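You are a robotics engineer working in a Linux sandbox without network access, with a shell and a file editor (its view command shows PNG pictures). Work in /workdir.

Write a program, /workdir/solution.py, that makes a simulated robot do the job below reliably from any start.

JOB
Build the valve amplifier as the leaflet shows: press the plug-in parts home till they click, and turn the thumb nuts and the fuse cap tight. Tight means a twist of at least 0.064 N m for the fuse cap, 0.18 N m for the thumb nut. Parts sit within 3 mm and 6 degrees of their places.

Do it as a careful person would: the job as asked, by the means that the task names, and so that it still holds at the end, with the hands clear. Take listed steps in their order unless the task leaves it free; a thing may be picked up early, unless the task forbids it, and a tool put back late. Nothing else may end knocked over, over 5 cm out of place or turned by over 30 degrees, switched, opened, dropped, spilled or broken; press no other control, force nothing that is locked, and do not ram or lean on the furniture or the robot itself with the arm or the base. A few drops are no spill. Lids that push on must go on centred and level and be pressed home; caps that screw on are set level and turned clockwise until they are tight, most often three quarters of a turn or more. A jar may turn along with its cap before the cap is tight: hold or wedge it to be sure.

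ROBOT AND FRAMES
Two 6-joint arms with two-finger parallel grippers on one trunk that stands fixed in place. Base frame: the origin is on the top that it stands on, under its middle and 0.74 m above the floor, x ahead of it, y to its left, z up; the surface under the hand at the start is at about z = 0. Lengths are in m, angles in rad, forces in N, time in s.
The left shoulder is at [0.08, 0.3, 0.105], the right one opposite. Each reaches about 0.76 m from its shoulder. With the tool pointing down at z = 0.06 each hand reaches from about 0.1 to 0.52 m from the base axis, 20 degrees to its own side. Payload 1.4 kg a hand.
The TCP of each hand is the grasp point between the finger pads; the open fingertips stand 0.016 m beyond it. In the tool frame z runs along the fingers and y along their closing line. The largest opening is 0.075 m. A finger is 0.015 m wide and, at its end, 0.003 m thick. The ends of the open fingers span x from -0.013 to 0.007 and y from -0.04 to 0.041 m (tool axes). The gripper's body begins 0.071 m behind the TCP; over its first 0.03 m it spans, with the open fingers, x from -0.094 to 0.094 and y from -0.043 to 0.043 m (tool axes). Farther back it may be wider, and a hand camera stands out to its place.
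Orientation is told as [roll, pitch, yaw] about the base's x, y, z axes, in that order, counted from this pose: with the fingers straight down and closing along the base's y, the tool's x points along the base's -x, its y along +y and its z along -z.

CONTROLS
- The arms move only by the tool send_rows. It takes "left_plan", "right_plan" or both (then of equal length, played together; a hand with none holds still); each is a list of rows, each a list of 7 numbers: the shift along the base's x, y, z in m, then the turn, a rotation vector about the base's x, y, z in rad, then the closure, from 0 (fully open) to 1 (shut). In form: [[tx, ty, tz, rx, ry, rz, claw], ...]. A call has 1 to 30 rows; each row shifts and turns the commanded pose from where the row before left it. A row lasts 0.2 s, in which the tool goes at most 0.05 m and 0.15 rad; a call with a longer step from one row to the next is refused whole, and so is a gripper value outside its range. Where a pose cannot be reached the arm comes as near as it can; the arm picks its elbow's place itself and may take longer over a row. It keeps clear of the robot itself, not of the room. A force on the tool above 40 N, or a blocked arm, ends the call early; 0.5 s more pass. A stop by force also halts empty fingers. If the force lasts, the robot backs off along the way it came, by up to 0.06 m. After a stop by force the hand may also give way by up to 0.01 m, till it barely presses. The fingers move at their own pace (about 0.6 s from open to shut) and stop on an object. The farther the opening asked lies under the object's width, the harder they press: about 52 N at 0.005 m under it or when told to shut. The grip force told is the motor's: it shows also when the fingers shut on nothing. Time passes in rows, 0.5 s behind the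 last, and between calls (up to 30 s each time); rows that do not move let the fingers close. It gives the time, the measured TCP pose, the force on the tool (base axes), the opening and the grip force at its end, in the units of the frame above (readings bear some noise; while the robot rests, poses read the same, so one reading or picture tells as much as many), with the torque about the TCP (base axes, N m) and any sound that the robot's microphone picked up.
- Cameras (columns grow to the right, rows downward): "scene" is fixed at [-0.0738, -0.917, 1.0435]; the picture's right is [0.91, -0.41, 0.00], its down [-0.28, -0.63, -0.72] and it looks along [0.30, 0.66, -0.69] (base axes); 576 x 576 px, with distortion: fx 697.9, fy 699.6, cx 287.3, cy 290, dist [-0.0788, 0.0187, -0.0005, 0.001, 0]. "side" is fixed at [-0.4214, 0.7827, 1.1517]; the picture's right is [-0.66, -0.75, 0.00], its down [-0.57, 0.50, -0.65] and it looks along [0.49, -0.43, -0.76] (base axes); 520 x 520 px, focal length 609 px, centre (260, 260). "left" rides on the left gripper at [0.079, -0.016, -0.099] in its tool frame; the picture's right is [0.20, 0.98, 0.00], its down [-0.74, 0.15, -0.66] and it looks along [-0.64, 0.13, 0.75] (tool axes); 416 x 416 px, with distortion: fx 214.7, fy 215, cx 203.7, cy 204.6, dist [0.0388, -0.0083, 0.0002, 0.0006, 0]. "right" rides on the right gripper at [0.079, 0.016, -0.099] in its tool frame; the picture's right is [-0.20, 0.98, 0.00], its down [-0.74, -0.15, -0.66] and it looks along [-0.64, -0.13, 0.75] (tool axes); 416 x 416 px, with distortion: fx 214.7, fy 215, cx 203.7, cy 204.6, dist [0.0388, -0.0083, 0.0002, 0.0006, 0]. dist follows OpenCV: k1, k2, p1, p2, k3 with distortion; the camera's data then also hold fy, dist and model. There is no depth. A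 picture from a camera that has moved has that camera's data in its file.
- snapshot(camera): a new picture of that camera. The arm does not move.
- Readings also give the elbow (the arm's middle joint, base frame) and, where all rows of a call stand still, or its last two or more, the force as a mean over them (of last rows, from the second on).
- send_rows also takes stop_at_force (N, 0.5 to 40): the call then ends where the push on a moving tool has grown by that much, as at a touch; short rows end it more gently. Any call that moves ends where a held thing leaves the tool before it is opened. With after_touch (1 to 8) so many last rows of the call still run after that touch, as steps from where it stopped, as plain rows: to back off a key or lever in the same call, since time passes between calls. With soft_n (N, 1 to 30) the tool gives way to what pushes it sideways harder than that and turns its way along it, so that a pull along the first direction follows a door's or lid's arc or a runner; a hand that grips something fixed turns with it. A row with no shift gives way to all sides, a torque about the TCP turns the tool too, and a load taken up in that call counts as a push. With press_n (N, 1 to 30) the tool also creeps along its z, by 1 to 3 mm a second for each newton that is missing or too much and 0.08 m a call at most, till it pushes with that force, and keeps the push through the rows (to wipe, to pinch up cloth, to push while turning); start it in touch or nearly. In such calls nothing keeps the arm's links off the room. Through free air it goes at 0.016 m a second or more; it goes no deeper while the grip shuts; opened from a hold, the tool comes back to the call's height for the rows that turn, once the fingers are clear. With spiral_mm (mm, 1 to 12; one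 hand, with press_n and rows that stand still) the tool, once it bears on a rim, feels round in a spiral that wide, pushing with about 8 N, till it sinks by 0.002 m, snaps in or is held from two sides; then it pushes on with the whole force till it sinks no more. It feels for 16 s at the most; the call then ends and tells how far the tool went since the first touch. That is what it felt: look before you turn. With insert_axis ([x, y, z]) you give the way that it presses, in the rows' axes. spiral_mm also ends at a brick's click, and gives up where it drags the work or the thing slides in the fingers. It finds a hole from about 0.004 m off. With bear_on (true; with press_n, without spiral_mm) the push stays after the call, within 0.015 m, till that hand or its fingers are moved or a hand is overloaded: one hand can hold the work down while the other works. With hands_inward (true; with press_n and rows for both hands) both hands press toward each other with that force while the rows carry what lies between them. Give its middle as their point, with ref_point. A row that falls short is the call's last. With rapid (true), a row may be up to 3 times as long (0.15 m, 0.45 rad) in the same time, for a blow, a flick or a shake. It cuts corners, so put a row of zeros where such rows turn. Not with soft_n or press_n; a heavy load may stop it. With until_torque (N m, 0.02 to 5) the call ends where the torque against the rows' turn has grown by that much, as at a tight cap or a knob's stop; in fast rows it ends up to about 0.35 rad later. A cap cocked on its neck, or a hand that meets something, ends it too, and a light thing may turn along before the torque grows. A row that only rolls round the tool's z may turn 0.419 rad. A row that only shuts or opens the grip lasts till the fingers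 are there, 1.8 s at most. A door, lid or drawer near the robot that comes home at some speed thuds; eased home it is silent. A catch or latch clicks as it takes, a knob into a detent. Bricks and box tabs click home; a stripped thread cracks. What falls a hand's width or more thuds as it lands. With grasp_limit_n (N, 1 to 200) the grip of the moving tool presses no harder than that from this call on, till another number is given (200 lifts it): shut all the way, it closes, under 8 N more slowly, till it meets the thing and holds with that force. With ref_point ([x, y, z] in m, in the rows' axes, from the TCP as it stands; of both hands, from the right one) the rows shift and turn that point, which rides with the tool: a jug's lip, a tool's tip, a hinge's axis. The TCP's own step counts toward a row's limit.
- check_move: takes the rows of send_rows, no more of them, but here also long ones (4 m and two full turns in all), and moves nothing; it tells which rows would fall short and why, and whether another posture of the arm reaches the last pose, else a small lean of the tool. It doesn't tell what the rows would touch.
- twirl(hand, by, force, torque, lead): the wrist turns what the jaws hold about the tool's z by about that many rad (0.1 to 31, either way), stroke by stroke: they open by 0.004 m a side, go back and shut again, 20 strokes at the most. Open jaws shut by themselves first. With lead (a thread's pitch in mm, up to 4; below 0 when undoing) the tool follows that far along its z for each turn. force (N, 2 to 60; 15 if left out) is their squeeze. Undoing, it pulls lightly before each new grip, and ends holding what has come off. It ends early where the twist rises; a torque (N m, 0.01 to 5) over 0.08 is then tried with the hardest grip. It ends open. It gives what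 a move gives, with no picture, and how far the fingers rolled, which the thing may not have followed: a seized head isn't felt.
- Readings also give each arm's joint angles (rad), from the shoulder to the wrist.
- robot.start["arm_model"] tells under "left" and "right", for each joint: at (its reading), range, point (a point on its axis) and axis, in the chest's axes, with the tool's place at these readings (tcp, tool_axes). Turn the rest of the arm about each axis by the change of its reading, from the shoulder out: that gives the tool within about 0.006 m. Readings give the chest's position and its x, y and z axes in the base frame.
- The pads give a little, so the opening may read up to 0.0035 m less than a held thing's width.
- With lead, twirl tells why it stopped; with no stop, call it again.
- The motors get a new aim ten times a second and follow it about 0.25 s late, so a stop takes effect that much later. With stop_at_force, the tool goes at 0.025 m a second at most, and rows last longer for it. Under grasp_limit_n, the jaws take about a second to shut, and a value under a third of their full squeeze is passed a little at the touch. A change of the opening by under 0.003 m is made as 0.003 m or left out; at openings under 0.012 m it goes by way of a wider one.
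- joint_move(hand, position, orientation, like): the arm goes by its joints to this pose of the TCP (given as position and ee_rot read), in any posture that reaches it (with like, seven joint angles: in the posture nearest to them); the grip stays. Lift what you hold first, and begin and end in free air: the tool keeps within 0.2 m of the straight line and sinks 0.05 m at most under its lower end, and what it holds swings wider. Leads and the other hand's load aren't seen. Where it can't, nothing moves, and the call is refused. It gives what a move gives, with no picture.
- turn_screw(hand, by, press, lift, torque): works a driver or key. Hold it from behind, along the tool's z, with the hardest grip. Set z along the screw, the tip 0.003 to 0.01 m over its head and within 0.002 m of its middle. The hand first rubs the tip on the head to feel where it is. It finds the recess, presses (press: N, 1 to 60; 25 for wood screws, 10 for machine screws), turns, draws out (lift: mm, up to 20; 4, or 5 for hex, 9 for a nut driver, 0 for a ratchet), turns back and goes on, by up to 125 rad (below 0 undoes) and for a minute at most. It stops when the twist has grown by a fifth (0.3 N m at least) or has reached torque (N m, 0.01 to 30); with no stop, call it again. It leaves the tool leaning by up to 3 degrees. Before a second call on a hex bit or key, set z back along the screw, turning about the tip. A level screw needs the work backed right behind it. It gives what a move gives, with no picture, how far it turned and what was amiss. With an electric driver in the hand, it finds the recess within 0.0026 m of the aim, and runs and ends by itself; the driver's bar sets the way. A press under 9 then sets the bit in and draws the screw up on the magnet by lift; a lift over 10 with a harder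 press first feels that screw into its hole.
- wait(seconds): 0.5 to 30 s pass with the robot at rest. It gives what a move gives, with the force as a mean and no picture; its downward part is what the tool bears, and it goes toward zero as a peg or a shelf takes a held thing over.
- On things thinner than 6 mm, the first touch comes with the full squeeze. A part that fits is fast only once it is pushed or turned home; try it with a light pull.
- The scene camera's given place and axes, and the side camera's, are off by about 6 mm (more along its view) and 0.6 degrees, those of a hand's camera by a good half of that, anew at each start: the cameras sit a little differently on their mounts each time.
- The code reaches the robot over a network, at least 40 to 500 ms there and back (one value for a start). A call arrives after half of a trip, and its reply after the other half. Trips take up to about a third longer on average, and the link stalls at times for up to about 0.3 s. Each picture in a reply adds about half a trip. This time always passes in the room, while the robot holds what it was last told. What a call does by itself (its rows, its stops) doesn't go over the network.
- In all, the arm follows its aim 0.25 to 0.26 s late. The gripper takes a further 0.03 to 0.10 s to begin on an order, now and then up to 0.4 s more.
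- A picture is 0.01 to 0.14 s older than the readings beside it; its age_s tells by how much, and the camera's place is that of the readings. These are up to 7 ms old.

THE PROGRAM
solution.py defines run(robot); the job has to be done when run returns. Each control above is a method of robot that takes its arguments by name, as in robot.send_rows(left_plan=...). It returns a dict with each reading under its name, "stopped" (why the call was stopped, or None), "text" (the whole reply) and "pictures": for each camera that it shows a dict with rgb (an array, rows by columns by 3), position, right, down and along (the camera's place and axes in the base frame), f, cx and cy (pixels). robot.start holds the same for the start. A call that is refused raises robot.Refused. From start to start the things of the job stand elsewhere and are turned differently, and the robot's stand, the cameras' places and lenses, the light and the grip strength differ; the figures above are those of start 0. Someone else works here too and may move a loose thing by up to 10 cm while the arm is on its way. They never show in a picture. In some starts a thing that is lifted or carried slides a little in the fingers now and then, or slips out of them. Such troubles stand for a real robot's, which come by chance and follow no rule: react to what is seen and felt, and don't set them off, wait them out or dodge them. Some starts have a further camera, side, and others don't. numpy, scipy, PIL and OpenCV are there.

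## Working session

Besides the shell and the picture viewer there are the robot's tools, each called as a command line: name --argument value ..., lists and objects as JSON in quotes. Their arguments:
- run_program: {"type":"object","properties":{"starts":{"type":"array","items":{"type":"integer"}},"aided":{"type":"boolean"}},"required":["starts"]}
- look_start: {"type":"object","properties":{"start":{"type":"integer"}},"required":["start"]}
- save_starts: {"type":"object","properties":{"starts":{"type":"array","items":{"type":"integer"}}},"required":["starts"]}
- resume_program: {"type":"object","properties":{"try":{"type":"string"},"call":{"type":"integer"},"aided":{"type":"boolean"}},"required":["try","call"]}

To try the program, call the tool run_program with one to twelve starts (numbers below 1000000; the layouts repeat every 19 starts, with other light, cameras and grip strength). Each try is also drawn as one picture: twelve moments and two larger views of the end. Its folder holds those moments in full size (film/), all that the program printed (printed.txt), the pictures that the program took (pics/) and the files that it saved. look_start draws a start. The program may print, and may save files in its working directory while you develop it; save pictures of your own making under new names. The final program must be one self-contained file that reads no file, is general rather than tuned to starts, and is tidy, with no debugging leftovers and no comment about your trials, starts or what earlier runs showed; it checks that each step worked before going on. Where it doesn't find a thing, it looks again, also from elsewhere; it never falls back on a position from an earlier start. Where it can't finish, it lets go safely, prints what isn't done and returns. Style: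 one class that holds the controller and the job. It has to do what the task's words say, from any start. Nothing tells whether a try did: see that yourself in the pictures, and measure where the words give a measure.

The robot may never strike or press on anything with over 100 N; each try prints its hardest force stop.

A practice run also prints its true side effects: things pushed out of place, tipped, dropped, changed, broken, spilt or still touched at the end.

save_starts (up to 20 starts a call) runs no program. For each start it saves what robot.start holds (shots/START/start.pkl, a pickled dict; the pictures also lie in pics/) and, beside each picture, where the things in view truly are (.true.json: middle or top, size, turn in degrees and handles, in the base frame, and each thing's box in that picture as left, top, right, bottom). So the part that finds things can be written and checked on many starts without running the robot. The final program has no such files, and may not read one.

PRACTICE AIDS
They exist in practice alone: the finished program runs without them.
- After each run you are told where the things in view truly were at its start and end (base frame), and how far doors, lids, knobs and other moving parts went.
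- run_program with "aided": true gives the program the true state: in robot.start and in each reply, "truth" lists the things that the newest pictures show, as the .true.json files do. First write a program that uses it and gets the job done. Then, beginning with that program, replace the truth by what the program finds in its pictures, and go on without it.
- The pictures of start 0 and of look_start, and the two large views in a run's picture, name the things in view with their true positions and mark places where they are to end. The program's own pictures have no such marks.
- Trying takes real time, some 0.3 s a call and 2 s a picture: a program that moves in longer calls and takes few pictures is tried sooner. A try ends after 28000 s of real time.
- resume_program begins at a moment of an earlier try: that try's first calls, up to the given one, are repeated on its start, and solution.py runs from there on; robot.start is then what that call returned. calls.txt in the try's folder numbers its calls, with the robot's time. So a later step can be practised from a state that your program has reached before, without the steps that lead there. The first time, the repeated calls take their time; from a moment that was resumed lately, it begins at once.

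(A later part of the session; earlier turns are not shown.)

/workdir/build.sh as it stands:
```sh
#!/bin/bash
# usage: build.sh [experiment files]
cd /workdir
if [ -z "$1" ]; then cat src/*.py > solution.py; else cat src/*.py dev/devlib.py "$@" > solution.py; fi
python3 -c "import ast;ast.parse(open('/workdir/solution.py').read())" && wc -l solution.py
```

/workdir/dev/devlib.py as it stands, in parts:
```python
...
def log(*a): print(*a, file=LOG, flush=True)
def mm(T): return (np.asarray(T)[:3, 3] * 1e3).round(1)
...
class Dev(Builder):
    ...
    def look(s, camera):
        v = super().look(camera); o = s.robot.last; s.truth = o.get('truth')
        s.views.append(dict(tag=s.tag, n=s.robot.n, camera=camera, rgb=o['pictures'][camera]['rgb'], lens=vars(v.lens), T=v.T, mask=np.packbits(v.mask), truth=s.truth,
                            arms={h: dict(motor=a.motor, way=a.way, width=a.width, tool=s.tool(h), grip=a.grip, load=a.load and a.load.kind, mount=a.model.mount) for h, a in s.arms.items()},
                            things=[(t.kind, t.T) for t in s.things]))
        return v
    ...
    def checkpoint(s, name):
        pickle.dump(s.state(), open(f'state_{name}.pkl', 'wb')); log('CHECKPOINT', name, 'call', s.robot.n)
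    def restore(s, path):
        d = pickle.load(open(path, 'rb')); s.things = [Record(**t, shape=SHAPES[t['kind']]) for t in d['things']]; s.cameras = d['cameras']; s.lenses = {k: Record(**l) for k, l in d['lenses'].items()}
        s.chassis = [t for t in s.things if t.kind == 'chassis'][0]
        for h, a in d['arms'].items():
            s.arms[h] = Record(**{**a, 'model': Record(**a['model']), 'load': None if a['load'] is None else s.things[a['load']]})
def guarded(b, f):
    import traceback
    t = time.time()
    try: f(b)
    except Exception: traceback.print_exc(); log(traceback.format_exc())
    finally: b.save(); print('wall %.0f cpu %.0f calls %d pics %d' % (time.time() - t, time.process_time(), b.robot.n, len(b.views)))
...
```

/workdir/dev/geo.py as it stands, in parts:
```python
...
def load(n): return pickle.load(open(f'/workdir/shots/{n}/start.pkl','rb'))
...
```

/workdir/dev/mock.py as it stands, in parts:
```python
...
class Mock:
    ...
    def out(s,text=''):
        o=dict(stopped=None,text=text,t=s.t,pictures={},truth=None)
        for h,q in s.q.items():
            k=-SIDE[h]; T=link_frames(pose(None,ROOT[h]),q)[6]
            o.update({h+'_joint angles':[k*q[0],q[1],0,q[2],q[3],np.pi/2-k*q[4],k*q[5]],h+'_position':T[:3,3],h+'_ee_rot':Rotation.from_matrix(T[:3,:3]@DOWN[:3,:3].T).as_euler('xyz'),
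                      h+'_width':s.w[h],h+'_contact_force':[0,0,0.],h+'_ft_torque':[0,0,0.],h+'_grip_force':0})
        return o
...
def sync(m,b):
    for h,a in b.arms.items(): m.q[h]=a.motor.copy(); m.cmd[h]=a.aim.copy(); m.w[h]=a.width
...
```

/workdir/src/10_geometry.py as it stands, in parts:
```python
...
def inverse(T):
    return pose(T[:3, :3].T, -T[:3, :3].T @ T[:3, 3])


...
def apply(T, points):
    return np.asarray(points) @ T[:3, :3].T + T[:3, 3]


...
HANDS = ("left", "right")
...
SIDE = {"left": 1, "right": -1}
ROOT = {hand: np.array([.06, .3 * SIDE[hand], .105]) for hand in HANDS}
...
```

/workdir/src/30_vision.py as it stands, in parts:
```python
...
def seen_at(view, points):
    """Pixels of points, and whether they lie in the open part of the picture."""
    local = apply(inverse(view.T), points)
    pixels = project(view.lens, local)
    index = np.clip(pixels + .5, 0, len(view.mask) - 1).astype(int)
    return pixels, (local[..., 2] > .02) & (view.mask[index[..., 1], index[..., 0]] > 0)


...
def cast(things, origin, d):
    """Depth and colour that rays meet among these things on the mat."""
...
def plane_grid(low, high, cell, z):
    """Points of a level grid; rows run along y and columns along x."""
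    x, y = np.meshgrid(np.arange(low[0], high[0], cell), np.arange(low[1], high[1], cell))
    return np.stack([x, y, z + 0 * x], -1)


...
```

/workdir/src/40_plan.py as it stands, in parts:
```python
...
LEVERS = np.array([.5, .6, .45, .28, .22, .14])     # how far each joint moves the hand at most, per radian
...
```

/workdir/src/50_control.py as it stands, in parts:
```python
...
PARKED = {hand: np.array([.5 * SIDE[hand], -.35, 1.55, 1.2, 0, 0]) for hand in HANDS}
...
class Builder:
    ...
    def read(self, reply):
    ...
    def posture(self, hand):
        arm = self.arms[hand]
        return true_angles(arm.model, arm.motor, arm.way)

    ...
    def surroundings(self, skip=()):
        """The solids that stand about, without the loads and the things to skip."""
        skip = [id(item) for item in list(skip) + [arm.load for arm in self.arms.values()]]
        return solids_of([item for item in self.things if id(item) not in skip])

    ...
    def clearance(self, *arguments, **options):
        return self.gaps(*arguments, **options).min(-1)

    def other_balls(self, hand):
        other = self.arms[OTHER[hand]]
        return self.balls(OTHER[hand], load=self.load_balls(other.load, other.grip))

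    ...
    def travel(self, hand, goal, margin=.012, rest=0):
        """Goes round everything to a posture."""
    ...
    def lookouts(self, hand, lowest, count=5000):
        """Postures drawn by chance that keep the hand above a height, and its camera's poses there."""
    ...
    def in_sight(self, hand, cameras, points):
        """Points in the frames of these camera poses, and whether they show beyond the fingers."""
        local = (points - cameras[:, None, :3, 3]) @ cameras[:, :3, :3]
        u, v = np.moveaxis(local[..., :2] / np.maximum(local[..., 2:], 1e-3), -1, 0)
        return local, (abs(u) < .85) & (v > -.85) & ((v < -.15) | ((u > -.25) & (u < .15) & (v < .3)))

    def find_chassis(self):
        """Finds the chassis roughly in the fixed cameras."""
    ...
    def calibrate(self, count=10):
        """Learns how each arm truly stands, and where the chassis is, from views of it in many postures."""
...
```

```bash
cd /workdir; cat dev/devlib.py dev/xlib.py dev/mock.py dev/use.py dev/x6.py dev/x8.py dev/x9.py
```

```text
# ======== development only
import pickle, time, json
np.set_printoptions(precision=1, suppress=True, linewidth=200)
class Spy:
    def __init__(s, robot):
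        s._r = robot; s.start = robot.start; s.calls = []; s.n = 0; s.last = robot.start; s.f = open('calls_log.txt', 'w')
    def __getattr__(s, name):
        f = getattr(s._r, name)
        def g(**kw):
            o = f(**kw); s.n += 1; s.last = o
            opts = {k: (v if not k.endswith('_plan') else len(v)) for k, v in kw.items()}
            extra = [l for l in o.get('text', '').split('\n') if not l.startswith(('left', 'right', 'chest', 't:'))]
            print(s.n, 't=%s' % o.get('t'), name, opts, o.get('stopped'), extra if name != 'snapshot' else '', file=s.f, flush=True)
            return o
        return g
LOG = open('log.txt', 'w')
def log(*a): print(*a, file=LOG, flush=True)
def mm(T): return (np.asarray(T)[:3, 3] * 1e3).round(1)
def tw(T): d = to_twist(T); return np.r_[d[:3] / DEG, d[3:] * 1e3].round(1)
class Dev(Builder):
    reply = None
    def __init__(s, robot):
        s.views = []; s.lags = []; s.truth = robot.start.get('truth'); s.tag = ''
        super().__init__(Spy(robot)); s.reply = robot.start
    def look(s, camera):
        v = super().look(camera); o = s.robot.last; s.truth = o.get('truth')
        s.views.append(dict(tag=s.tag, n=s.robot.n, camera=camera, rgb=o['pictures'][camera]['rgb'], lens=vars(v.lens), T=v.T, mask=np.packbits(v.mask), truth=s.truth,
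                            arms={h: dict(motor=a.motor, way=a.way, width=a.width, tool=s.tool(h), grip=a.grip, load=a.load and a.load.kind, mount=a.model.mount) for h, a in s.arms.items()},
                            things=[(t.kind, t.T) for t in s.things]))
        return v
    def drive(s, hand, *legs, **kw):
        a = s.arms[hand]; m0, w0 = a.motor, a.way; r = super().drive(hand, *legs, **kw)
        s.lags.append(dict(hand=hand, m0=m0, w0=w0, m1=a.motor, w1=a.way, done=r, n=s.robot.n, err=legs[-1][-1] - s.posture(hand), load=a.load and a.load.kind, F=a.force, M=a.torque, kw=kw)); return r
    def save(s):
        pickle.dump(dict(views=s.views, lags=s.lags), open('dev.pkl', 'wb'))
    def state(s):
        return dict(arms={h: {**vars(a), 'model': vars(a.model), 'load': [id(t) for t in s.things].index(id(a.load)) if a.load else None} for h, a in s.arms.items()},
                    things=[{k: v for k, v in vars(t).items() if k != 'shape'} for t in s.things], cameras=s.cameras, lenses={k: vars(l) for k, l in s.lenses.items()})
    def checkpoint(s, name):
        pickle.dump(s.state(), open(f'state_{name}.pkl', 'wb')); log('CHECKPOINT', name, 'call', s.robot.n)
    def restore(s, path):
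        d = pickle.load(open(path, 'rb')); s.things = [Record(**t, shape=SHAPES[t['kind']]) for t in d['things']]; s.cameras = d['cameras']; s.lenses = {k: Record(**l) for k, l in d['lenses'].items()}
        s.chassis = [t for t in s.things if t.kind == 'chassis'][0]
        for h, a in d['arms'].items():
            s.arms[h] = Record(**{**a, 'model': Record(**a['model']), 'load': None if a['load'] is None else s.things[a['load']]})
def guarded(b, f):
    import traceback
    t = time.time()
    try: f(b)
    except Exception: traceback.print_exc(); log(traceback.format_exc())
    finally: b.save(); print('wall %.0f cpu %.0f calls %d pics %d' % (time.time() - t, time.process_time(), b.robot.n, len(b.views)))
def _note(s, what, kind, fit): log('  ', what, kind, tw(fit.motion), '%.2f' % fit.share, fit.count)
def _trace(s, hand, what, place, peek=True):
    a = s.arms[hand]; r = s.reply; t = None
    if peek and a.load and s.truth is not None and hasattr(s, 'F'):
        if s.robot.last.get('truth') is None or 'pictures' not in s.robot.last or not s.robot.last['pictures']: s.look(hand)
        t = truth_of(s, a.load.kind, centre(a.load))
    p = apply(inverse(s.chassis.T), place[:3, 3]) * [1, 1, 0] * 1e3
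    log(what, 'n', s.robot.n, 'mid', apply(inverse(s.chassis.T), centre(a.load)) * 1e3 - p if a.load else '', 'TR', t and (t[1] - p, t[5], t[7]), 'F', a.force, 'M', np.round(a.torque * 100), 'w %.1f' % (a.width * 1e3),
        [l[:200] for l in r['text'].split('\n') if not l.startswith(('left', 'right', 'chest', 't:'))] or '')
Dev.note = _note; Dev.trace = _trace
def _slid(s, count, pull, x, y, z): print('[%.1fN %.1f %.1f %.1f]' % (pull, x * 1e3, y * 1e3, z * 1e3), end='', file=LOG, flush=True)
Dev.slid = _slid
NAMES={'ceramic fuse':'fuse','output transformer':'transformer','valve guard':'guard','rectifier valve':'rectifier','screening can':'can','fluted knob':'knob','thumb nut':'nut'}
def truth_things(b,start):
    tr=json.load(open(f'/workdir/shots/{start}/pics/000_scene.true.json'))['things']; c=tr[0]
    F=b.chassis.T@inverse(planar(*c['centre'][:2],c['yaw']*DEG)); b.F=F; out=[]
    for t in tr[1:]:
        k=NAMES.get(t['name'],t['name']); s=SHAPES[k]
        T=pose(None,t['centre'])@turn(Z,t['yaw']*DEG)
        if t['tilt']>45: T=T@turn(Y,np.pi/2)
        out.append(thing(k,F@T@shift(*-s.middle)))
    return out
def truth_of(b,kind,near):
    L=[t for t in (b.truth or []) if NAMES.get(t['name'],t['name'])==kind]
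    if not L: return None
    t=min(L,key=lambda t:np.linalg.norm(apply(b.F,t['centre'])-near)); c=b.truth[0]
    C=inverse(planar(*c['centre'][:2],c['yaw']*DEG)) if 'chassis' in c['name'] else inverse(b.chassis.T)@b.F
    return 'truth in chassis',apply(C,t['centre'])*1e3,'world',apply(b.F,t['centre'])*1e3,'tilt',t['tilt'],'yaw',t['yaw'],t.get('foot_top_z')
def rolls(T,h,n=24,tilts=(0,)):
    return np.array([T@turn(Z,a)@shift(z=h)@turn(Y,t*DEG)@DOWN for t in tilts for a in np.arange(n)*2*np.pi/n])
def choose(b,hand,poses,lift,width,skip,rollpref=0):
    steps=np.array([[shift(z=z)@T for z in np.linspace(.005,lift,4)] for T in poses]); q=b.reach(hand,steps)
    gap=b.clearance(hand,q,b.surroundings(skip),width,None,b.balls(OTHER[hand])).min(1)
    sc=np.minimum(gap,.012)+.004*np.minimum(joint_margin(q).min(1),.2)-.001*abs(np.nan_to_num(q[:,0,5])-rollpref)
    k=int(np.argmax(sc))
    if gap[k]<.001: raise Trouble('no grasp')
    return poses[k]
def st(b,hand,tag,T=None):
    a=b.arms[hand]; r=b.reply
    log(tag,'n',b.robot.n,'tool',mm(inverse(b.chassis.T)@b.tool(hand)) if T is None else ('err',tw(inverse(T)@b.tool(hand))),'F',a.force,'M',np.round(a.torque*100),'w %.1f'%(a.width*1e3),'g',r[hand+'_grip_force'],
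        [l[:250] for l in r['text'].split('\n') if not l.startswith(('left','right','chest','t:'))] or '')
def pick_up(b,hand,it,h,force,lift=.06,w=None):
    b.tag='pick '+it.kind; w=w or min(OPEN,2*it.shape.half[0]+.025)
    G=choose(b,hand,rolls(it.T,h),lift,w,[it]); b.arms[hand].claw=1-w/OPEN
    b.travel(hand,b.reach(hand,shift(z=lift)@G),rest=2); v=b.look(hand)
    f=fit_edges(it,[v],b.about(it),it.T,[0,0,0,.005,.005,.001],(10,6,3,2)); log('fit',it.kind,tw(f.motion),'%.2f'%f.share,f.count)
    G=f.T@inverse(it.T)@G; it.T=f.T
    b.glide(hand,G,rest=1); st(b,hand,'at',G); b.settle(hand,G); st(b,hand,'settled',G); b.look(hand)
    b.set_fingers(hand,0,grasp_limit_n=force); st(b,hand,'shut',G); a=b.arms[hand]; a.load=it; a.grip=inverse(b.tool(hand))@it.T; log('grip',tw(a.grip@inverse(DOWN@shift(z=-h))))
    a.grip=DOWN@shift(z=-h); b.glide(hand,shift(z=lift)@G,rest=2); st(b,hand,'lifted'); in_hand(b,hand)
    if b.reply['stopped']: raise Trouble('lost')
def in_hand(b,hand,v=None):
    a=b.arms[hand]; v=v or b.look(hand); T=b.tool(hand)
    f=fit_edges(a.load,[v],b.about(a.load),T,[.01,.03,0,.002,.001,.001],(8,5,3,2)); log('in hand',tw(f.motion),'%.2f'%f.share,f.count,'model',apply(inverse(b.chassis.T),centre(a.load))*1e3,'world',centre(a.load)*1e3,truth_of(b,a.load.kind,centre(a.load)))
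    return f
def sight(b,hand):
    v=b.look(hand); f=fit_edges(b.chassis,[v],b.about(b.chassis),v.T,[.01]*3+[.002]*3,(5,3,2,2)); a=b.arms[hand]
    M=b.chassis.T@inverse(f.T); T=b.tool(hand); log('sight',tw(inverse(T)@M@T),'%.2f'%f.share,f.count); a.trim=M@a.trim; v.T=M@v.T; b.read(b.reply); return v
def hover(b,hand,S,up,rollpref=0):
    a=b.arms[hand]; it=a.load; b.tag='place '+it.kind; h=a.grip[2,3]
    G=choose(b,hand,rolls(S,h),up,a.width+.012,[it],rollpref); b.travel(hand,b.reach(hand,shift(z=up+.008)@G)); b.glide(hand,shift(z=up)@G,rest=2)
    in_hand(b,hand,sight(b,hand)); b.settle(hand,shift(z=up)@G); st(b,hand,'hover',shift(z=up)@G); return G
def let_go(b,hand,up=.035):
    a=b.arms[hand]; it=a.load; b.set_fingers(hand,min(OPEN,a.width+.014)); a.load=None; st(b,hand,'opened')
    T=shift(z=up)@b.tool(hand); b.glide(hand,T,rest=2); st(b,hand,'away',T); b.look(hand); log(truth_of(b,it.kind,centre(it))); a.trim=np.eye(4)
def find(b,kind,k=0): return [t for t in b.things if t.kind==kind][k]
def spot(b,x,y,z): return b.chassis.T@shift(x*MM,y*MM,z*MM)
def lying(b,start):
    P=truth_things(b,start)
    for t in P:
        if abs(t.T[2,2])<.5:
            c=centre(t); ax=t.T[:3,2]
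            if 'valve' in t.kind: ax=-t.T[:3,1]
            if t.kind=='capacitor': ax=-ax
            t.T=along(ax,c,Z)@shift(*-t.shape.middle)
    return P
def near(b,kind,x,y): return min([t for t in b.things if t.kind==kind],key=lambda t:np.hypot(*(centre(t)[:2]-[x,y])))
def place_of(b,kind,k): return b.chassis.T@shift(*PARTS[kind].places[k])

def setup16(b):
    b.restore('/workdir/runs/006_start16/state_cal.pkl'); b.things+=lying(b,16)
    b.things+=[thing('leaflet',shift(.58,-.07,0)@turn(Y,.4)),thing('rack',planar(.3475,.245,np.pi/2))]
def scan(b,h,P,span=4,step=.8):
    a=b.arms[h]; K=PARTS[a.load.kind]; b.check_load(h,b.sight(h)); b.glide(h,b.aim_at(h,shift(z=K.entry+.004)@P),rest=1); b.check_load(h,b.sight(h)); b.trace(h,'above',P)
    T0=b.aim_at(h,shift(z=K.entry+.004)@P); c=np.zeros(3); last=None
    for ax in (0,1):
        u=unit(T0[:3,ax]*[1,1,0]); res=[]; good=[]
        for d in np.arange(-span,span+.01,step):
            T=shift(*(c+u*d*MM))@T0; b.glide(h,T,rest=1); b.settle(h,T,a.grip[2,3],.4*MM,1); p0=(a.load.T-P)[:3,3]
            b.glide(h,shift(z=-.008)@b.tool(h),pace=.15,rest=1,touch=True); p=(a.load.T-P)[:3,3]; dz=(b.height(h)-K.entry)*1e3
            res.append('%.1f,%.1f:%.1f'%(p0@u*1e3,p0@np.cross(Z,u)*1e3,dz)); good.append((dz,p0@u))
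            b.glide(h,shift(z=K.entry+.004-b.height(h))@b.tool(h))
        log('scan',ax,' '.join(res)); g=np.array(good); m=g[:,0]<g[:,0].min()+1.2; c=c+u*g[m,1].mean()
    T=shift(*c)@T0; b.glide(h,T,rest=1); b.settle(h,T,a.grip[2,3],.4*MM,2); b.look(h); b.trace(h,'best',P)
def press_test(b,h,P,zs=(3,1,-2,-5,-8,-11)):
    a=b.arms[h]; it=a.load; K=PARTS[it.kind]; T=shift(z=-b.height(h))@b.tool(h)
    for z in zs:
        ok=b.glide(h,shift(z=K.seat+z*MM)@T,pace=.2,rest=2,touch=True); b.trace(h,'press %.0f'%z,P)
        if not ok or 'heard' in b.reply['text']: break
    b.glide(h,shift(z=b.height(h))@T,rest=1); b.let_go(h,shift(z=.05)@b.tool(h)); b.look(h); log(truth_of(b,it.kind,centre(it))); a.trim=np.eye(4)
def sweep(b,h,G,a0,a1,z0,z1,**kw):
    n=int(abs(a1-a0)/.15)+1
    P=np.array([shift(z=z0+(z1-z0)*k/n)@G@turn(Z,a0+(a1-a0)*k/n) for k in range(1,n+1)]); q=b.reach(h,P); assert (joint_margin(q-b.arms[h].model.zero)>0).all(),q
    r=b.drive(h,q,**kw); return r
def tr(b,h,it): b.look(h); t=truth_of(b,it.kind,centre(it)); log('   ',t and (t[1],t[5],t[7],t[8]))
# runs solution.py's job on a kinematic stand-in; usage: mock.py [state.pkl]
import sys,os,pickle
os.makedirs('/tmp/mock',exist_ok=True); os.chdir('/tmp/mock')
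exec(open('/workdir/solution.py').read())
class Mock:
    def __init__(s,start=16):
        d=pickle.load(open(f'/workdir/shots/{start}/start.pkl','rb')); s.pics=d['pictures']; s.b=None; s.t=0; s.rows=0
        s.q={h:np.array([0,.433,1.274,1.426,0,0.]) for h in HANDS}; s.cmd=dict(s.q); s.w={h:OPEN for h in HANDS}; s.start={**s.out(),'pictures':s.pics}
    def out(s,text=''):
        o=dict(stopped=None,text=text,t=s.t,pictures={},truth=None)
        for h,q in s.q.items():
            k=-SIDE[h]; T=link_frames(pose(None,ROOT[h]),q)[6]
            o.update({h+'_joint angles':[k*q[0],q[1],0,q[2],q[3],np.pi/2-k*q[4],k*q[5]],h+'_position':T[:3,3],h+'_ee_rot':Rotation.from_matrix(T[:3,:3]@DOWN[:3,:3].T).as_euler('xyz'),
                      h+'_width':s.w[h],h+'_contact_force':[0,0,0.],h+'_ft_torque':[0,0,0.],h+'_grip_force':0})
        return o
    def send_rows(s,left_plan=None,right_plan=None,**kw):
        for h,rows in (('left',left_plan),('right',right_plan)):
            if not rows: continue
            assert len(rows)<=30; k=3 if kw.get('rapid') else 1
            T=link_frames(pose(None,ROOT[h]),s.cmd[h])[6]
            for r in rows:
                assert np.linalg.norm(r[:3])<=.05*k and np.linalg.norm(r[3:6])<=.15*k and 0<=r[6]<=1,r
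                T=pose(from_twist([*r[3:6],0,0,0])[:3,:3]@T[:3,:3],T[:3,3]+r[:3]); q=joint_angles(pose(None,ROOT[h]),T)
                if joint_margin(q)<-.06: print('MOCK out of range',h,q)
                if np.isnan(q).any(): continue
                s.cmd[h]=q; s.q[h]=np.clip(s.q[h],q-FRICTION,q+FRICTION)
            w=OPEN*(1-rows[-1][6]); s.t+=.2*len(rows)+.8
            if w<.001:
                if s.w[h]>.001 and not s.b.arms[h].load:
                    p=s.b.tool(h)[:3,3]; t=min([t for t in s.b.things if t.kind in PARTS],key=lambda t:gap_to_solids(p[None],0,solids_of([t]),1.)[0]); s.w[h]=PARTS[t.kind].width
                elif s.b.arms[h].load: s.w[h]=PARTS[s.b.arms[h].load.kind].width
            else: s.w[h]=w
        return s.out('heard: snap')
    def snapshot(s,camera):
        o=s.out(); o['pictures']={camera:{**s.pics[camera],'rgb':s.pics[camera]['rgb']*0}}; return o
    def wait(s,seconds): return s.out()
def sync(m,b):
    for h,a in b.arms.items(): m.q[h]=a.motor.copy(); m.cmd[h]=a.aim.copy(); m.w[h]=a.width
if __name__=='__main__':
    m=Mock(); b=Dev(m); m.b=b; old=b.restore
    def restore(p): old(p); sync(m,b)
    b.restore=restore; guarded(b,job); print('sim time %.0f'%m.t)
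import sys,time,pickle,json,glob
exec(''.join(open(f).read() for f in sorted(glob.glob('/workdir/src/*.py'))))
np.set_printoptions(precision=1, suppress=True, linewidth=200)
def mm(T): return (np.asarray(T)[:3, 3] * 1e3).round(1)
def tw(T): d = to_twist(T); return np.r_[d[:3] / DEG, d[3:] * 1e3].round(1)
def dev(run): return pickle.load(open(glob.glob(f'/workdir/runs/{run}*/dev.pkl')[0],'rb'))
def view_of(d):
    n=len(d['rgb']); return Record(camera=d['camera'],image=cv2.GaussianBlur(d['rgb'].astype(np.float32),(0,0),.6),lens=Record(**d['lens']),T=d['T'],mask=np.unpackbits(d['mask']).reshape(n,n))
def things_of(d): return [thing(k,T) for k,T in d['things']]
def sheet(ims,cols=4,name='/workdir/v/b.png'):
    ims=list(ims); cols=min(cols,len(ims))
    while len(ims)%cols: ims.append(ims[0]*0)
    cv2.imwrite(name,np.vstack([np.hstack(ims[i:i+cols]) for i in range(0,len(ims),cols)])[...,::-1])
def lab(im,t):
    im=np.ascontiguousarray(im); cv2.putText(im,str(t),(4,16),0,.5,(255,255,0),1); return im
def crop(d,at,half=50,size=400,things=(),gam=.8,text=None):
    """zoom on a world point, with the things' edges"""
    v=view_of(d); c=project(v.lens,apply(inverse(v.T),at)) if len(at)==3 else np.array(at,float); k=size/2/half
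    M=np.array([[k,0,size/2-k*c[0]],[0,k,size/2-k*c[1]]]); im=cv2.warpAffine((255*(d['rgb']/255.)**gam).astype(np.uint8),M,(size,size),flags=cv2.INTER_CUBIC)
    for t in things:
        e=expected_edges(v,t,[o for o in things if o is not t])
        if e:
            for p in e.pixels@M[:,:2].T+M[:,2]: cv2.circle(im,(int(round(p[0])),int(round(p[1]))),1,(0,255,0),-1)
    return lab(im,text if text is not None else f"{d['n']} {d['tag']}")
def job(b):
    b.restore('/workdir/runs/019_start16/state_in.pkl'); truth_things(b,16); h='right'; a=b.arms[h]; it=a.load; b.tag='nut'
    P=place_of(b,'nut',0); b.bear(h,b.aim_at(h,shift(z=.099)@P),-6*Z); b.trace(h,'down',P)
    G=along(-Z,P[:3,3]+[0,0,.095+.019],b.tool(h)[:3,0]); z=b.tool(h)[2,3]-G[2,3]
    b.set_fingers(h,.034); b.glide(h,shift(z=z+.002)@G,rest=1); b.glide(h,shift(z=z)@G,rest=1); b.settle(h,shift(z=z)@G); st(b,h,'regrip',G); tr(b,h,it)
    b.checkpoint('on')
    for k in range(22):
        b.set_fingers(h,0,grasp_limit_n=16)
        ok=sweep(b,h,G,0,2.4,z,z-.001,touch=True,rest=2); st(b,h,'turn',G); tr(b,h,it)
        if not ok or abs(a.width-.025)>.003 or a.torque[2]>.22: break
        b.set_fingers(h,.034); z=max(b.tool(h)[2,3]-G[2,3]-.0003,-.001); sweep(b,h,G,2.4,0,z,z,pace=2,rapid=True,rest=1); b.settle(h,shift(z=z)@G)
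    b.checkpoint('tight')
    b.set_fingers(h,.034); ang=to_twist(inverse(G)@b.tool(h))[2]; sweep(b,h,G,ang,0,z,z,rest=1); ang=0; b.settle(h,shift(z=z)@G)
    for f in (6,10,16,25,35,200):
        b.set_fingers(h,0,grasp_limit_n=f)
        sweep(b,h,G,ang,ang+.3,z,z,touch=True,rest=3); ang+=.3; st(b,h,f'more {f}',G); tr(b,h,it)
def run(robot): guarded(Dev(robot), job)
def job(b):
    setup16(b)
    for kind,xy,k in (('input valve',(.44,.33),0),('can',(.255,.25),0),('output valve',(.16,.28),0),('rectifier',(.56,.19),0),('capacitor',(.55,.32),0)):
        it=near(b,kind,*xy); b.tag=kind; log('=====',kind); h='right'; a=b.arms[h]
        c,G,w=b.plan_pick('left',it,*side_grasps(kind,'foot')); log('plan',c,w,tw(G))
        b.pick_up('left',it,G,w); b.hand_over('left',*top_grasps(kind)); b.checkpoint('got_'+kind[:3]); b.look('left'); b.travel('left',PARKED['left'])
        P=place_of(b,kind,k); b.bring(h,P)
        if kind=='can': b.enter(h,P); press_test(b,h,P,(35,20,10,4,1,-2,-5,-8,-11,-14,-17))
        else: scan(b,h,P); press_test(b,h,P)
        log(list(b.reply)); b.travel(h,PARKED[h])
def run(robot): guarded(Dev(robot), job)
def job(b):
    b.restore('/workdir/runs/009_start16/state_nut.pkl'); truth_things(b,16); h='right'; a=b.arms[h]; it=a.load; a.taken=a.grip; b.tag='nut'
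    a.aim=a.motor+a.way*FRICTION; P=place_of(b,'nut',0); K=PARTS['nut']
    b.set_fingers(h,0,grasp_limit_n=200)
    for k in range(8):
        b.glide(h,b.aim_at(h,shift(z=K.entry+.008)@P),rest=1); b.check_load(h,b.sight(h))
        e=b.random.normal(size=2)*.0006
        ok=b.feel_in(h,shift(*e,K.entry)@P); log(); b.trace(h,str(ok),P)
        if k==7: break
        b.glide(h,b.aim_at(h,shift(z=b.height(h)-P[2,3])@P),pace=.3,touch=True); b.glide(h,shift(z=K.entry+.006-b.height(h))@b.tool(h),pace=.4)
    b.checkpoint('in')
def run(robot): guarded(Dev(robot), job)
```

View /workdir/start0/pics/000_scene.png

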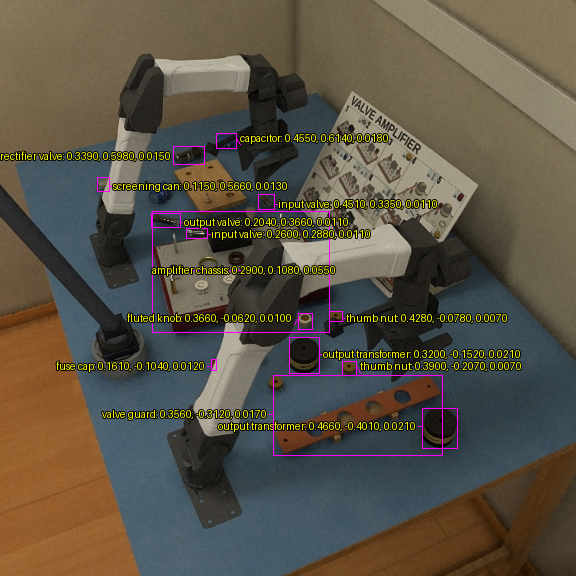

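```bash
cd /workdir; ls shots shots/16 shots/16/pics runs; cat shots/16/pics/000_scene.true.json | head -c 3500; ls runs/020*; 
```

```text
runs:
002_start2
003_start9
004_start18
005_start16
005_start17
005_start18
006_start16
006_start17
006_start2
006_start5
007_start16
008_start16
009_start16
010_start16
011_start16
011_start18
012_start16
013_start16
014_start16
015_start16
016_start16
017_start16
018_start16
019_start16
020_start16

shots:
0
1
10
11
12
13
14
15
16
17
18
2
3
4
5
6
7
8
9

shots/16:
pics
start.pkl

shots/16/pics:
000_left.json
000_left.png
000_left.true.json
000_right.json
000_right.png
000_right.true.json
000_scene.json
000_scene.png
000_scene.true.json
000_side.json
000_side.png
000_side.true.json
{"time_s": 0.0, "things": [{"name": "amplifier chassis", "centre": [0.32, -0.07, 0.055], "size": [0.33, 0.23, 0.11], "yaw": -90.0, "tilt": 0, "foot_top_z": [0.0, 0.11], "box": [170, 207, 336, 354]}, {"name": "output transformer", "centre": [0.49, -0.052, 0.021], "size": [0.056, 0.056, 0.042], "yaw": 141.0, "tilt": 0, "foot_top_z": [0.0, 0.042], "box": [286, 212, 310, 241]}, {"name": "output transformer", "centre": [0.357, -0.348, 0.021], "size": [0.056, 0.056, 0.042], "yaw": -149.0, "tilt": 0, "foot_top_z": [0.0, 0.042], "box": [363, 317, 391, 349]}, {"name": "valve guard", "centre": [0.299, -0.487, 0.017], "size": [0.316, 0.046, 0.005], "yaw": -2.0, "tilt": 0, "foot_top_z": [0.014, 0.019], "box": [368, 329, 468, 458]}, {"name": "rectifier valve", "centre": [0.563, 0.187, 0.015], "size": [0.032, 0.032, 0.086], "yaw": 36.0, "tilt": 92, "foot_top_z": [-0.002, 0.033], "box": [229, 153, 242, 181]}, {"name": "fuse cap", "centre": [0.473, -0.336, 0.012], "size": [0.023, 0.023, 0.024], "yaw": -5.0, "tilt": 0, "foot_top_z": [0.0, 0.024], "box": [393, 287, 405, 302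]}, {"name": "input valve", "centre": [0.286, 0.122, 0.011], "size": [0.022, 0.021, 0.054], "yaw": -26.0, "tilt": 90, "foot_top_z": [0.0, 0.021], "box": [178, 243, 190, 259]}, {"name": "output valve", "centre": [0.506, 0.06, 0.011], "size": [0.022, 0.021, 0.077], "yaw": -174.0, "tilt": 90, "foot_top_z": [0.0, 0.021], "box": [250, 197, 279, 212]}, {"name": "screening can", "centre": [0.085, 0.066, 0.013], "size": [0.027, 0.027, 0.05], "yaw": 81.0, "tilt": 90, "foot_top_z": [0.0, 0.027], "box": [133, 317, 158, 341]}, {"name": "capacitor", "centre": [0.547, 0.323, 0.018], "size": [0.035, 0.035, 0.052], "yaw": 151.0, "tilt": 90, "foot_top_z": [0.0, 0.035], "box": [179, 137, 202, 156]}, {"name": "fluted knob", "centre": [0.46, -0.554, 0.01], "size": [0.028, 0.028, 0.019], "yaw": 18.0, "tilt": 0, "foot_top_z": [0.0, 0.019], "box": [477, 343, 492, 358]}, {"name": "thumb nut", "centre": [0.436, -0.41, 0.007], "size": [0.026, 0.026, 0.014], "yaw": -96.0, "tilt": 0, "foot_top_z": [0.0, 0.014], "box": [414, 317, 426, 331]}, {"name": "thumb nut", "centre": [0.529, -0.34, 0.007], "size": [0.026, 0.026, 0.014], "yaw": 152.0, "tilt": 0, "foot_top_z": [0.0, 0.014], "box": [407, 272, 419, 285]}, {"name": "input valve", "centre": [0.443, 0.329, 0.011], "size": [0.022, 0.021, 0.054], "yaw": 43.0, "tilt": 90, "foot_top_z": [0.0, 0.021], "box": [151, 168, 172, 178]}, {"name": "output valve", "centre": [0.163, 0.283, 0.011], "size": [0.022, 0.021, 0.077], "yaw": 133.0, "tilt": 90, "foot_top_z": [0.0, 0.021], "box": [93, 243, 103, 273]}, {"name": "screening can", "centre": [0.255, 0.249, 0.013], "size": [0.027, 0.027, 0.05], "yaw": -44.0, "tilt": 90, "foot_top_z": [0.0, 0.027], "box": [123, 229, 147, 243]}]}calls.txt
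calls_log.txt
dev.pkl
film
film.png
log.txt
pics
printed.txt
solution.py
state_on.pkl
state_tight.pkl
```

```bash
cd /workdir; df -h . /tmp | cat; free -m; du -sh runs; ls runs/020*/pics | head -8; head -5 runs/020*/calls.txt; tail -3 runs/020*/calls.txt; grep -h "left_position" runs/016*/log.txt | head -1; python3 - <<'E'
import json,glob,collections,numpy as np
P=[]
for s in range(19):
    u={}
    for f in glob.glob(f'shots/{s}/pics/*.true.json'):
        for t in json.load(open(f))['things']: u[(t['name'],round(t['centre'][0],2),round(t['centre'][1],2))]=t
    c=collections.Counter(k[0] for k in u); P+=[t['centre'] for t in u.values()]
    print(s,len(u),sorted(glob.glob(f'shots/{s}/pics/*side.png'))!=[],{k:v for k,v in c.items() if 'fuse' in k or 'nut' in k or 'rack' in k or 'leaf' in k})
P=np.array(P); print(P.min(0),P.max(0))
E
```

```text
Filesystem      Size  Used Avail Use% Mounted on
/dev/vda        252G  2.1G   80G   3% /
/dev/vda        252G  2.1G   80G   3% /
               total        used        free      shared  buff/cache   available
Mem:            3984         236        3833          13          77        3748
Swap:              0           0           0
525M	runs
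197_right.json
197_right.png
200_right.json
200_right.png
207_right.json
207_right.png
211_right.json
211_right.png
1 2.0 s send_rows
2 4.0 s send_rows
3 4.1 s snapshot
4 10.2 s send_rows
5 10.2 s snapshot
350 535.7 s send_rows
351 537.7 s send_rows
352 537.7 s snapshot
0 16 True {'ceramic fuse': 1, 'fuse cap': 1, 'thumb nut': 2}
1 16 True {'ceramic fuse': 1, 'fuse cap': 1, 'thumb nut': 2}
2 16 True {'ceramic fuse': 1, 'fuse cap': 1, 'thumb nut': 2}
3 16 True {'ceramic fuse': 1, 'fuse cap': 1, 'thumb nut': 2}
4 16 True {'fuse cap': 1, 'thumb nut': 2}
5 16 True {'fuse cap': 1, 'thumb nut': 2}
6 16 True {'fuse cap': 1, 'thumb nut': 2}
7 16 True {'fuse cap': 1, 'thumb nut': 2}
8 16 True {'ceramic fuse': 1, 'fuse cap': 1, 'thumb nut': 2}
9 16 True {'ceramic fuse': 1, 'fuse cap': 1, 'thumb nut': 2}
10 16 True {'ceramic fuse': 1, 'fuse cap': 1, 'thumb nut': 2}
11 16 True {'fuse cap': 1, 'thumb nut': 2}
12 16 True {'ceramic fuse': 1, 'fuse cap': 1, 'thumb nut': 1}
13 16 True {'ceramic fuse': 1, 'fuse cap': 1, 'thumb nut': 2}
14 16 True {'ceramic fuse': 1, 'fuse cap': 1, 'thumb nut': 2}
15 16 True {'fuse cap': 1, 'thumb nut': 2}
16 16 True {'fuse cap': 1, 'thumb nut': 2}
17 16 True {'fuse cap': 1, 'thumb nut': 2}
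18 16 True {'ceramic fuse': 1, 'fuse cap': 1, 'thumb nut': 2}
[ 0.038 -0.741  0.007] [0.655 0.718 0.055]
```

```bash
cd /workdir; python3 - <<'E'
import re
s=open('dev/devlib.py').read()
s=s.replace("s.views = []; s.lags","s.views = Stream('views.pkl'); s.lags")
s=s.replace("class Dev(Builder):","""class Stream:
    def __init__(s, name): s.f = open(name, 'wb'); s.n = 0
    def append(s, d): pickle.dump(d, s.f); s.f.flush(); s.n += 1
    def __len__(s): return s.n
class Dev(Builder):""")
s=s.replace("pickle.dump(dict(views=s.views, lags=s.lags), open('dev.pkl', 'wb'))","pickle.dump(dict(lags=s.lags), open('dev.pkl', 'wb'))")
open('dev/devlib.py','w').write(s)
s=open('dev/use.py').read()
s+='''
def views(run,start=''):
    f=open(glob.glob(f'/workdir/runs/{run}_start{start or ("*" if start=="" else 0)}/views.pkl')[0],'rb'); out=[]
    while True:
        try: out.append(pickle.load(f))
        except EOFError: return out
'''
open('dev/use.py','w').write(s)
E
cat > src/55_find.py <<'E'

    # ------------------------------------------------------------ finding the parts

    def clarity(self, eyes, depth, spots):
        """How well things on these spots can be made out from these places, at these depths in the picture."""
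        to = eyes - spots
        steep = to[..., 2] / np.linalg.norm(to, axis=-1)
        return np.minimum((.24 / np.maximum(depth, .1)) ** 2, 1) * np.minimum((steep / .75) ** 4, 1)

    def views_of(self, spots):
        """Takes one view after another, till all these spots are seen well."""
        lack = np.ones(len(spots))
        options = {}
        for hand in HANDS:
            postures, cameras = self.lookouts(hand, .165, 4000)
            local, shown = self.in_sight(hand, cameras, spots)
            options[hand] = postures, (shown * self.clarity(cameras[:, None, :3, 3], local[..., 2], spots)).astype(np.float32)
        for hand in HANDS:
            postures, clarity = options[hand]
            mine = np.where(spots[:, 1] * SIDE[hand] > 0, 1, 0 if hand == "left" else 1)
            for _ in range(40):
                gains = np.minimum(clarity, lack) @ mine
                rates = gains / (1 + 2 * np.linalg.norm((postures - self.posture(hand)) * LEVERS, axis=1))
                some = np.argsort(-rates)[:60]
                some = some[self.clearance(hand, postures[some], self.surroundings(), other=self.other_balls(hand)) > .035]
                if not len(some) or gains[some[0]] < 2:
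                    break
                self.travel(hand, postures[some[0]], .03, rest=1)
                view = self.look(hand)
                eye = view.T[:3, 3]
                shown = seen_at(view, spots)[1] & (cast([self.chassis], eye, spots - eye)[0] > .98)
                lack = np.maximum(lack - shown * self.clarity(eye, apply(inverse(view.T), spots)[:, 2], spots), 0)
                clarity[some[0]] = 0
                clarity[:, clarity[some[0]] > 0] *= .7
                self.lack = lack
                yield view
            self.travel(hand, PARKED[hand], .02)
E
cat > dev/x10.py <<'E'
def job(b):
    b.find_chassis(); b.calibrate(); b.checkpoint('cal'); b.tag='fixed'
    for c in b.cameras: b.look(c)
    spots=plane_grid((.01,-.78),(.70,.79),.03,.01).reshape(-1,3)
    r=np.min([np.linalg.norm((spots-ROOT[h])[:,:2],axis=1) for h in HANDS],0)
    loc=apply(inverse(b.chassis.T),spots); spots=spots[(r<.68)&(r>.05)&((abs(loc[:,0])>.17)|(abs(loc[:,1])>.12))]
    b.tag='survey'
    for v in b.views_of(spots): log(v.camera,b.robot.n,mm(v.T),'%.1f'%b.lack.sum())
    b.checkpoint('survey')
def run(robot): guarded(Dev(robot), job)
E
cat > /tmp/m.py <<'E'
__name__='x'
exec(open('/workdir/dev/mock.py').read())
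m=Mock(16); b=Dev(m); m.b=b; b.restore('/workdir/runs/006_start16/state_cal.pkl'); sync(m,b)
b.find_chassis=b.calibrate=lambda:0
guarded(b,job); print(m.t)
E
./build.sh dev/xlib.py dev/x10.py; python3 /tmp/m.py; cat /tmp/mock/log.txt
```

```text
1423 solution.py
wall 1 cpu 3 calls 75 pics 37
125.39999999999999
CHECKPOINT cal call 0
left 4 [272.2 376.9 350.4] 959.1
left 6 [215.  488.6 340. ] 866.4
left 8 [157.  511.6 326.4] 815.2
left 10 [343.2 513.3 307.1] 761.0
left 12 [299.4 175.1 288. ] 699.4
left 14 [410.6  80.6 301. ] 658.6
left 16 [122.3  66.3 312.4] 620.4
left 18 [ 71.1  86.  322.3] 577.7
left 20 [402.  245.5 334.3] 560.6
left 22 [369.3 512.3 378.1] 538.3
left 24 [ 67.7 536.5 295. ] 515.2
left 26 [211.2 536.3 376.8] 507.9
left 28 [203.7 377.4 239.2] 503.1
left 30 [317.3 349.6 441.9] 496.7
left 33 [185.2 197.4 227. ] 486.8
left 35 [ 19.6 152.8 285.5] 478.8
left 37 [204.9 608.9 433.1] 476.0
right 40 [ 270.1 -471.3  271.9] 375.3
right 42 [ 186.9 -538.7  334. ] 291.8
right 44 [  99.8 -518.1  305.1] 237.0
right 46 [ 137.5 -542.1  371.2] 209.0
right 48 [ 332.8 -398.5  363.6] 171.4
right 50 [ 339.  -360.8  338.9] 144.6
right 52 [ 317.4 -346.5  371.7] 112.6
right 54 [ 269.4 -295.5  375.6] 98.1
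right 56 [ 200.6 -474.1  412.2] 88.0
right 58 [ 288.3 -428.8  382.2] 78.2
right 60 [ 442.8 -339.5  389.4] 70.7
right 62 [ 81.8 -69.5 330.7] 55.5
right 64 [108.1  -3.2 287. ] 49.0
right 66 [ 361.4 -401.4  392.3] 41.2
right 68 [ 154.7 -662.6  315.2] 34.0
right 70 [ 302.3 -489.1  392.8] 29.9
right 72 [ 400.2 -264.8  441.9] 23.2
right 74 [ 64.8 139.6 325.1] 22.2
CHECKPOINT survey call 75
```

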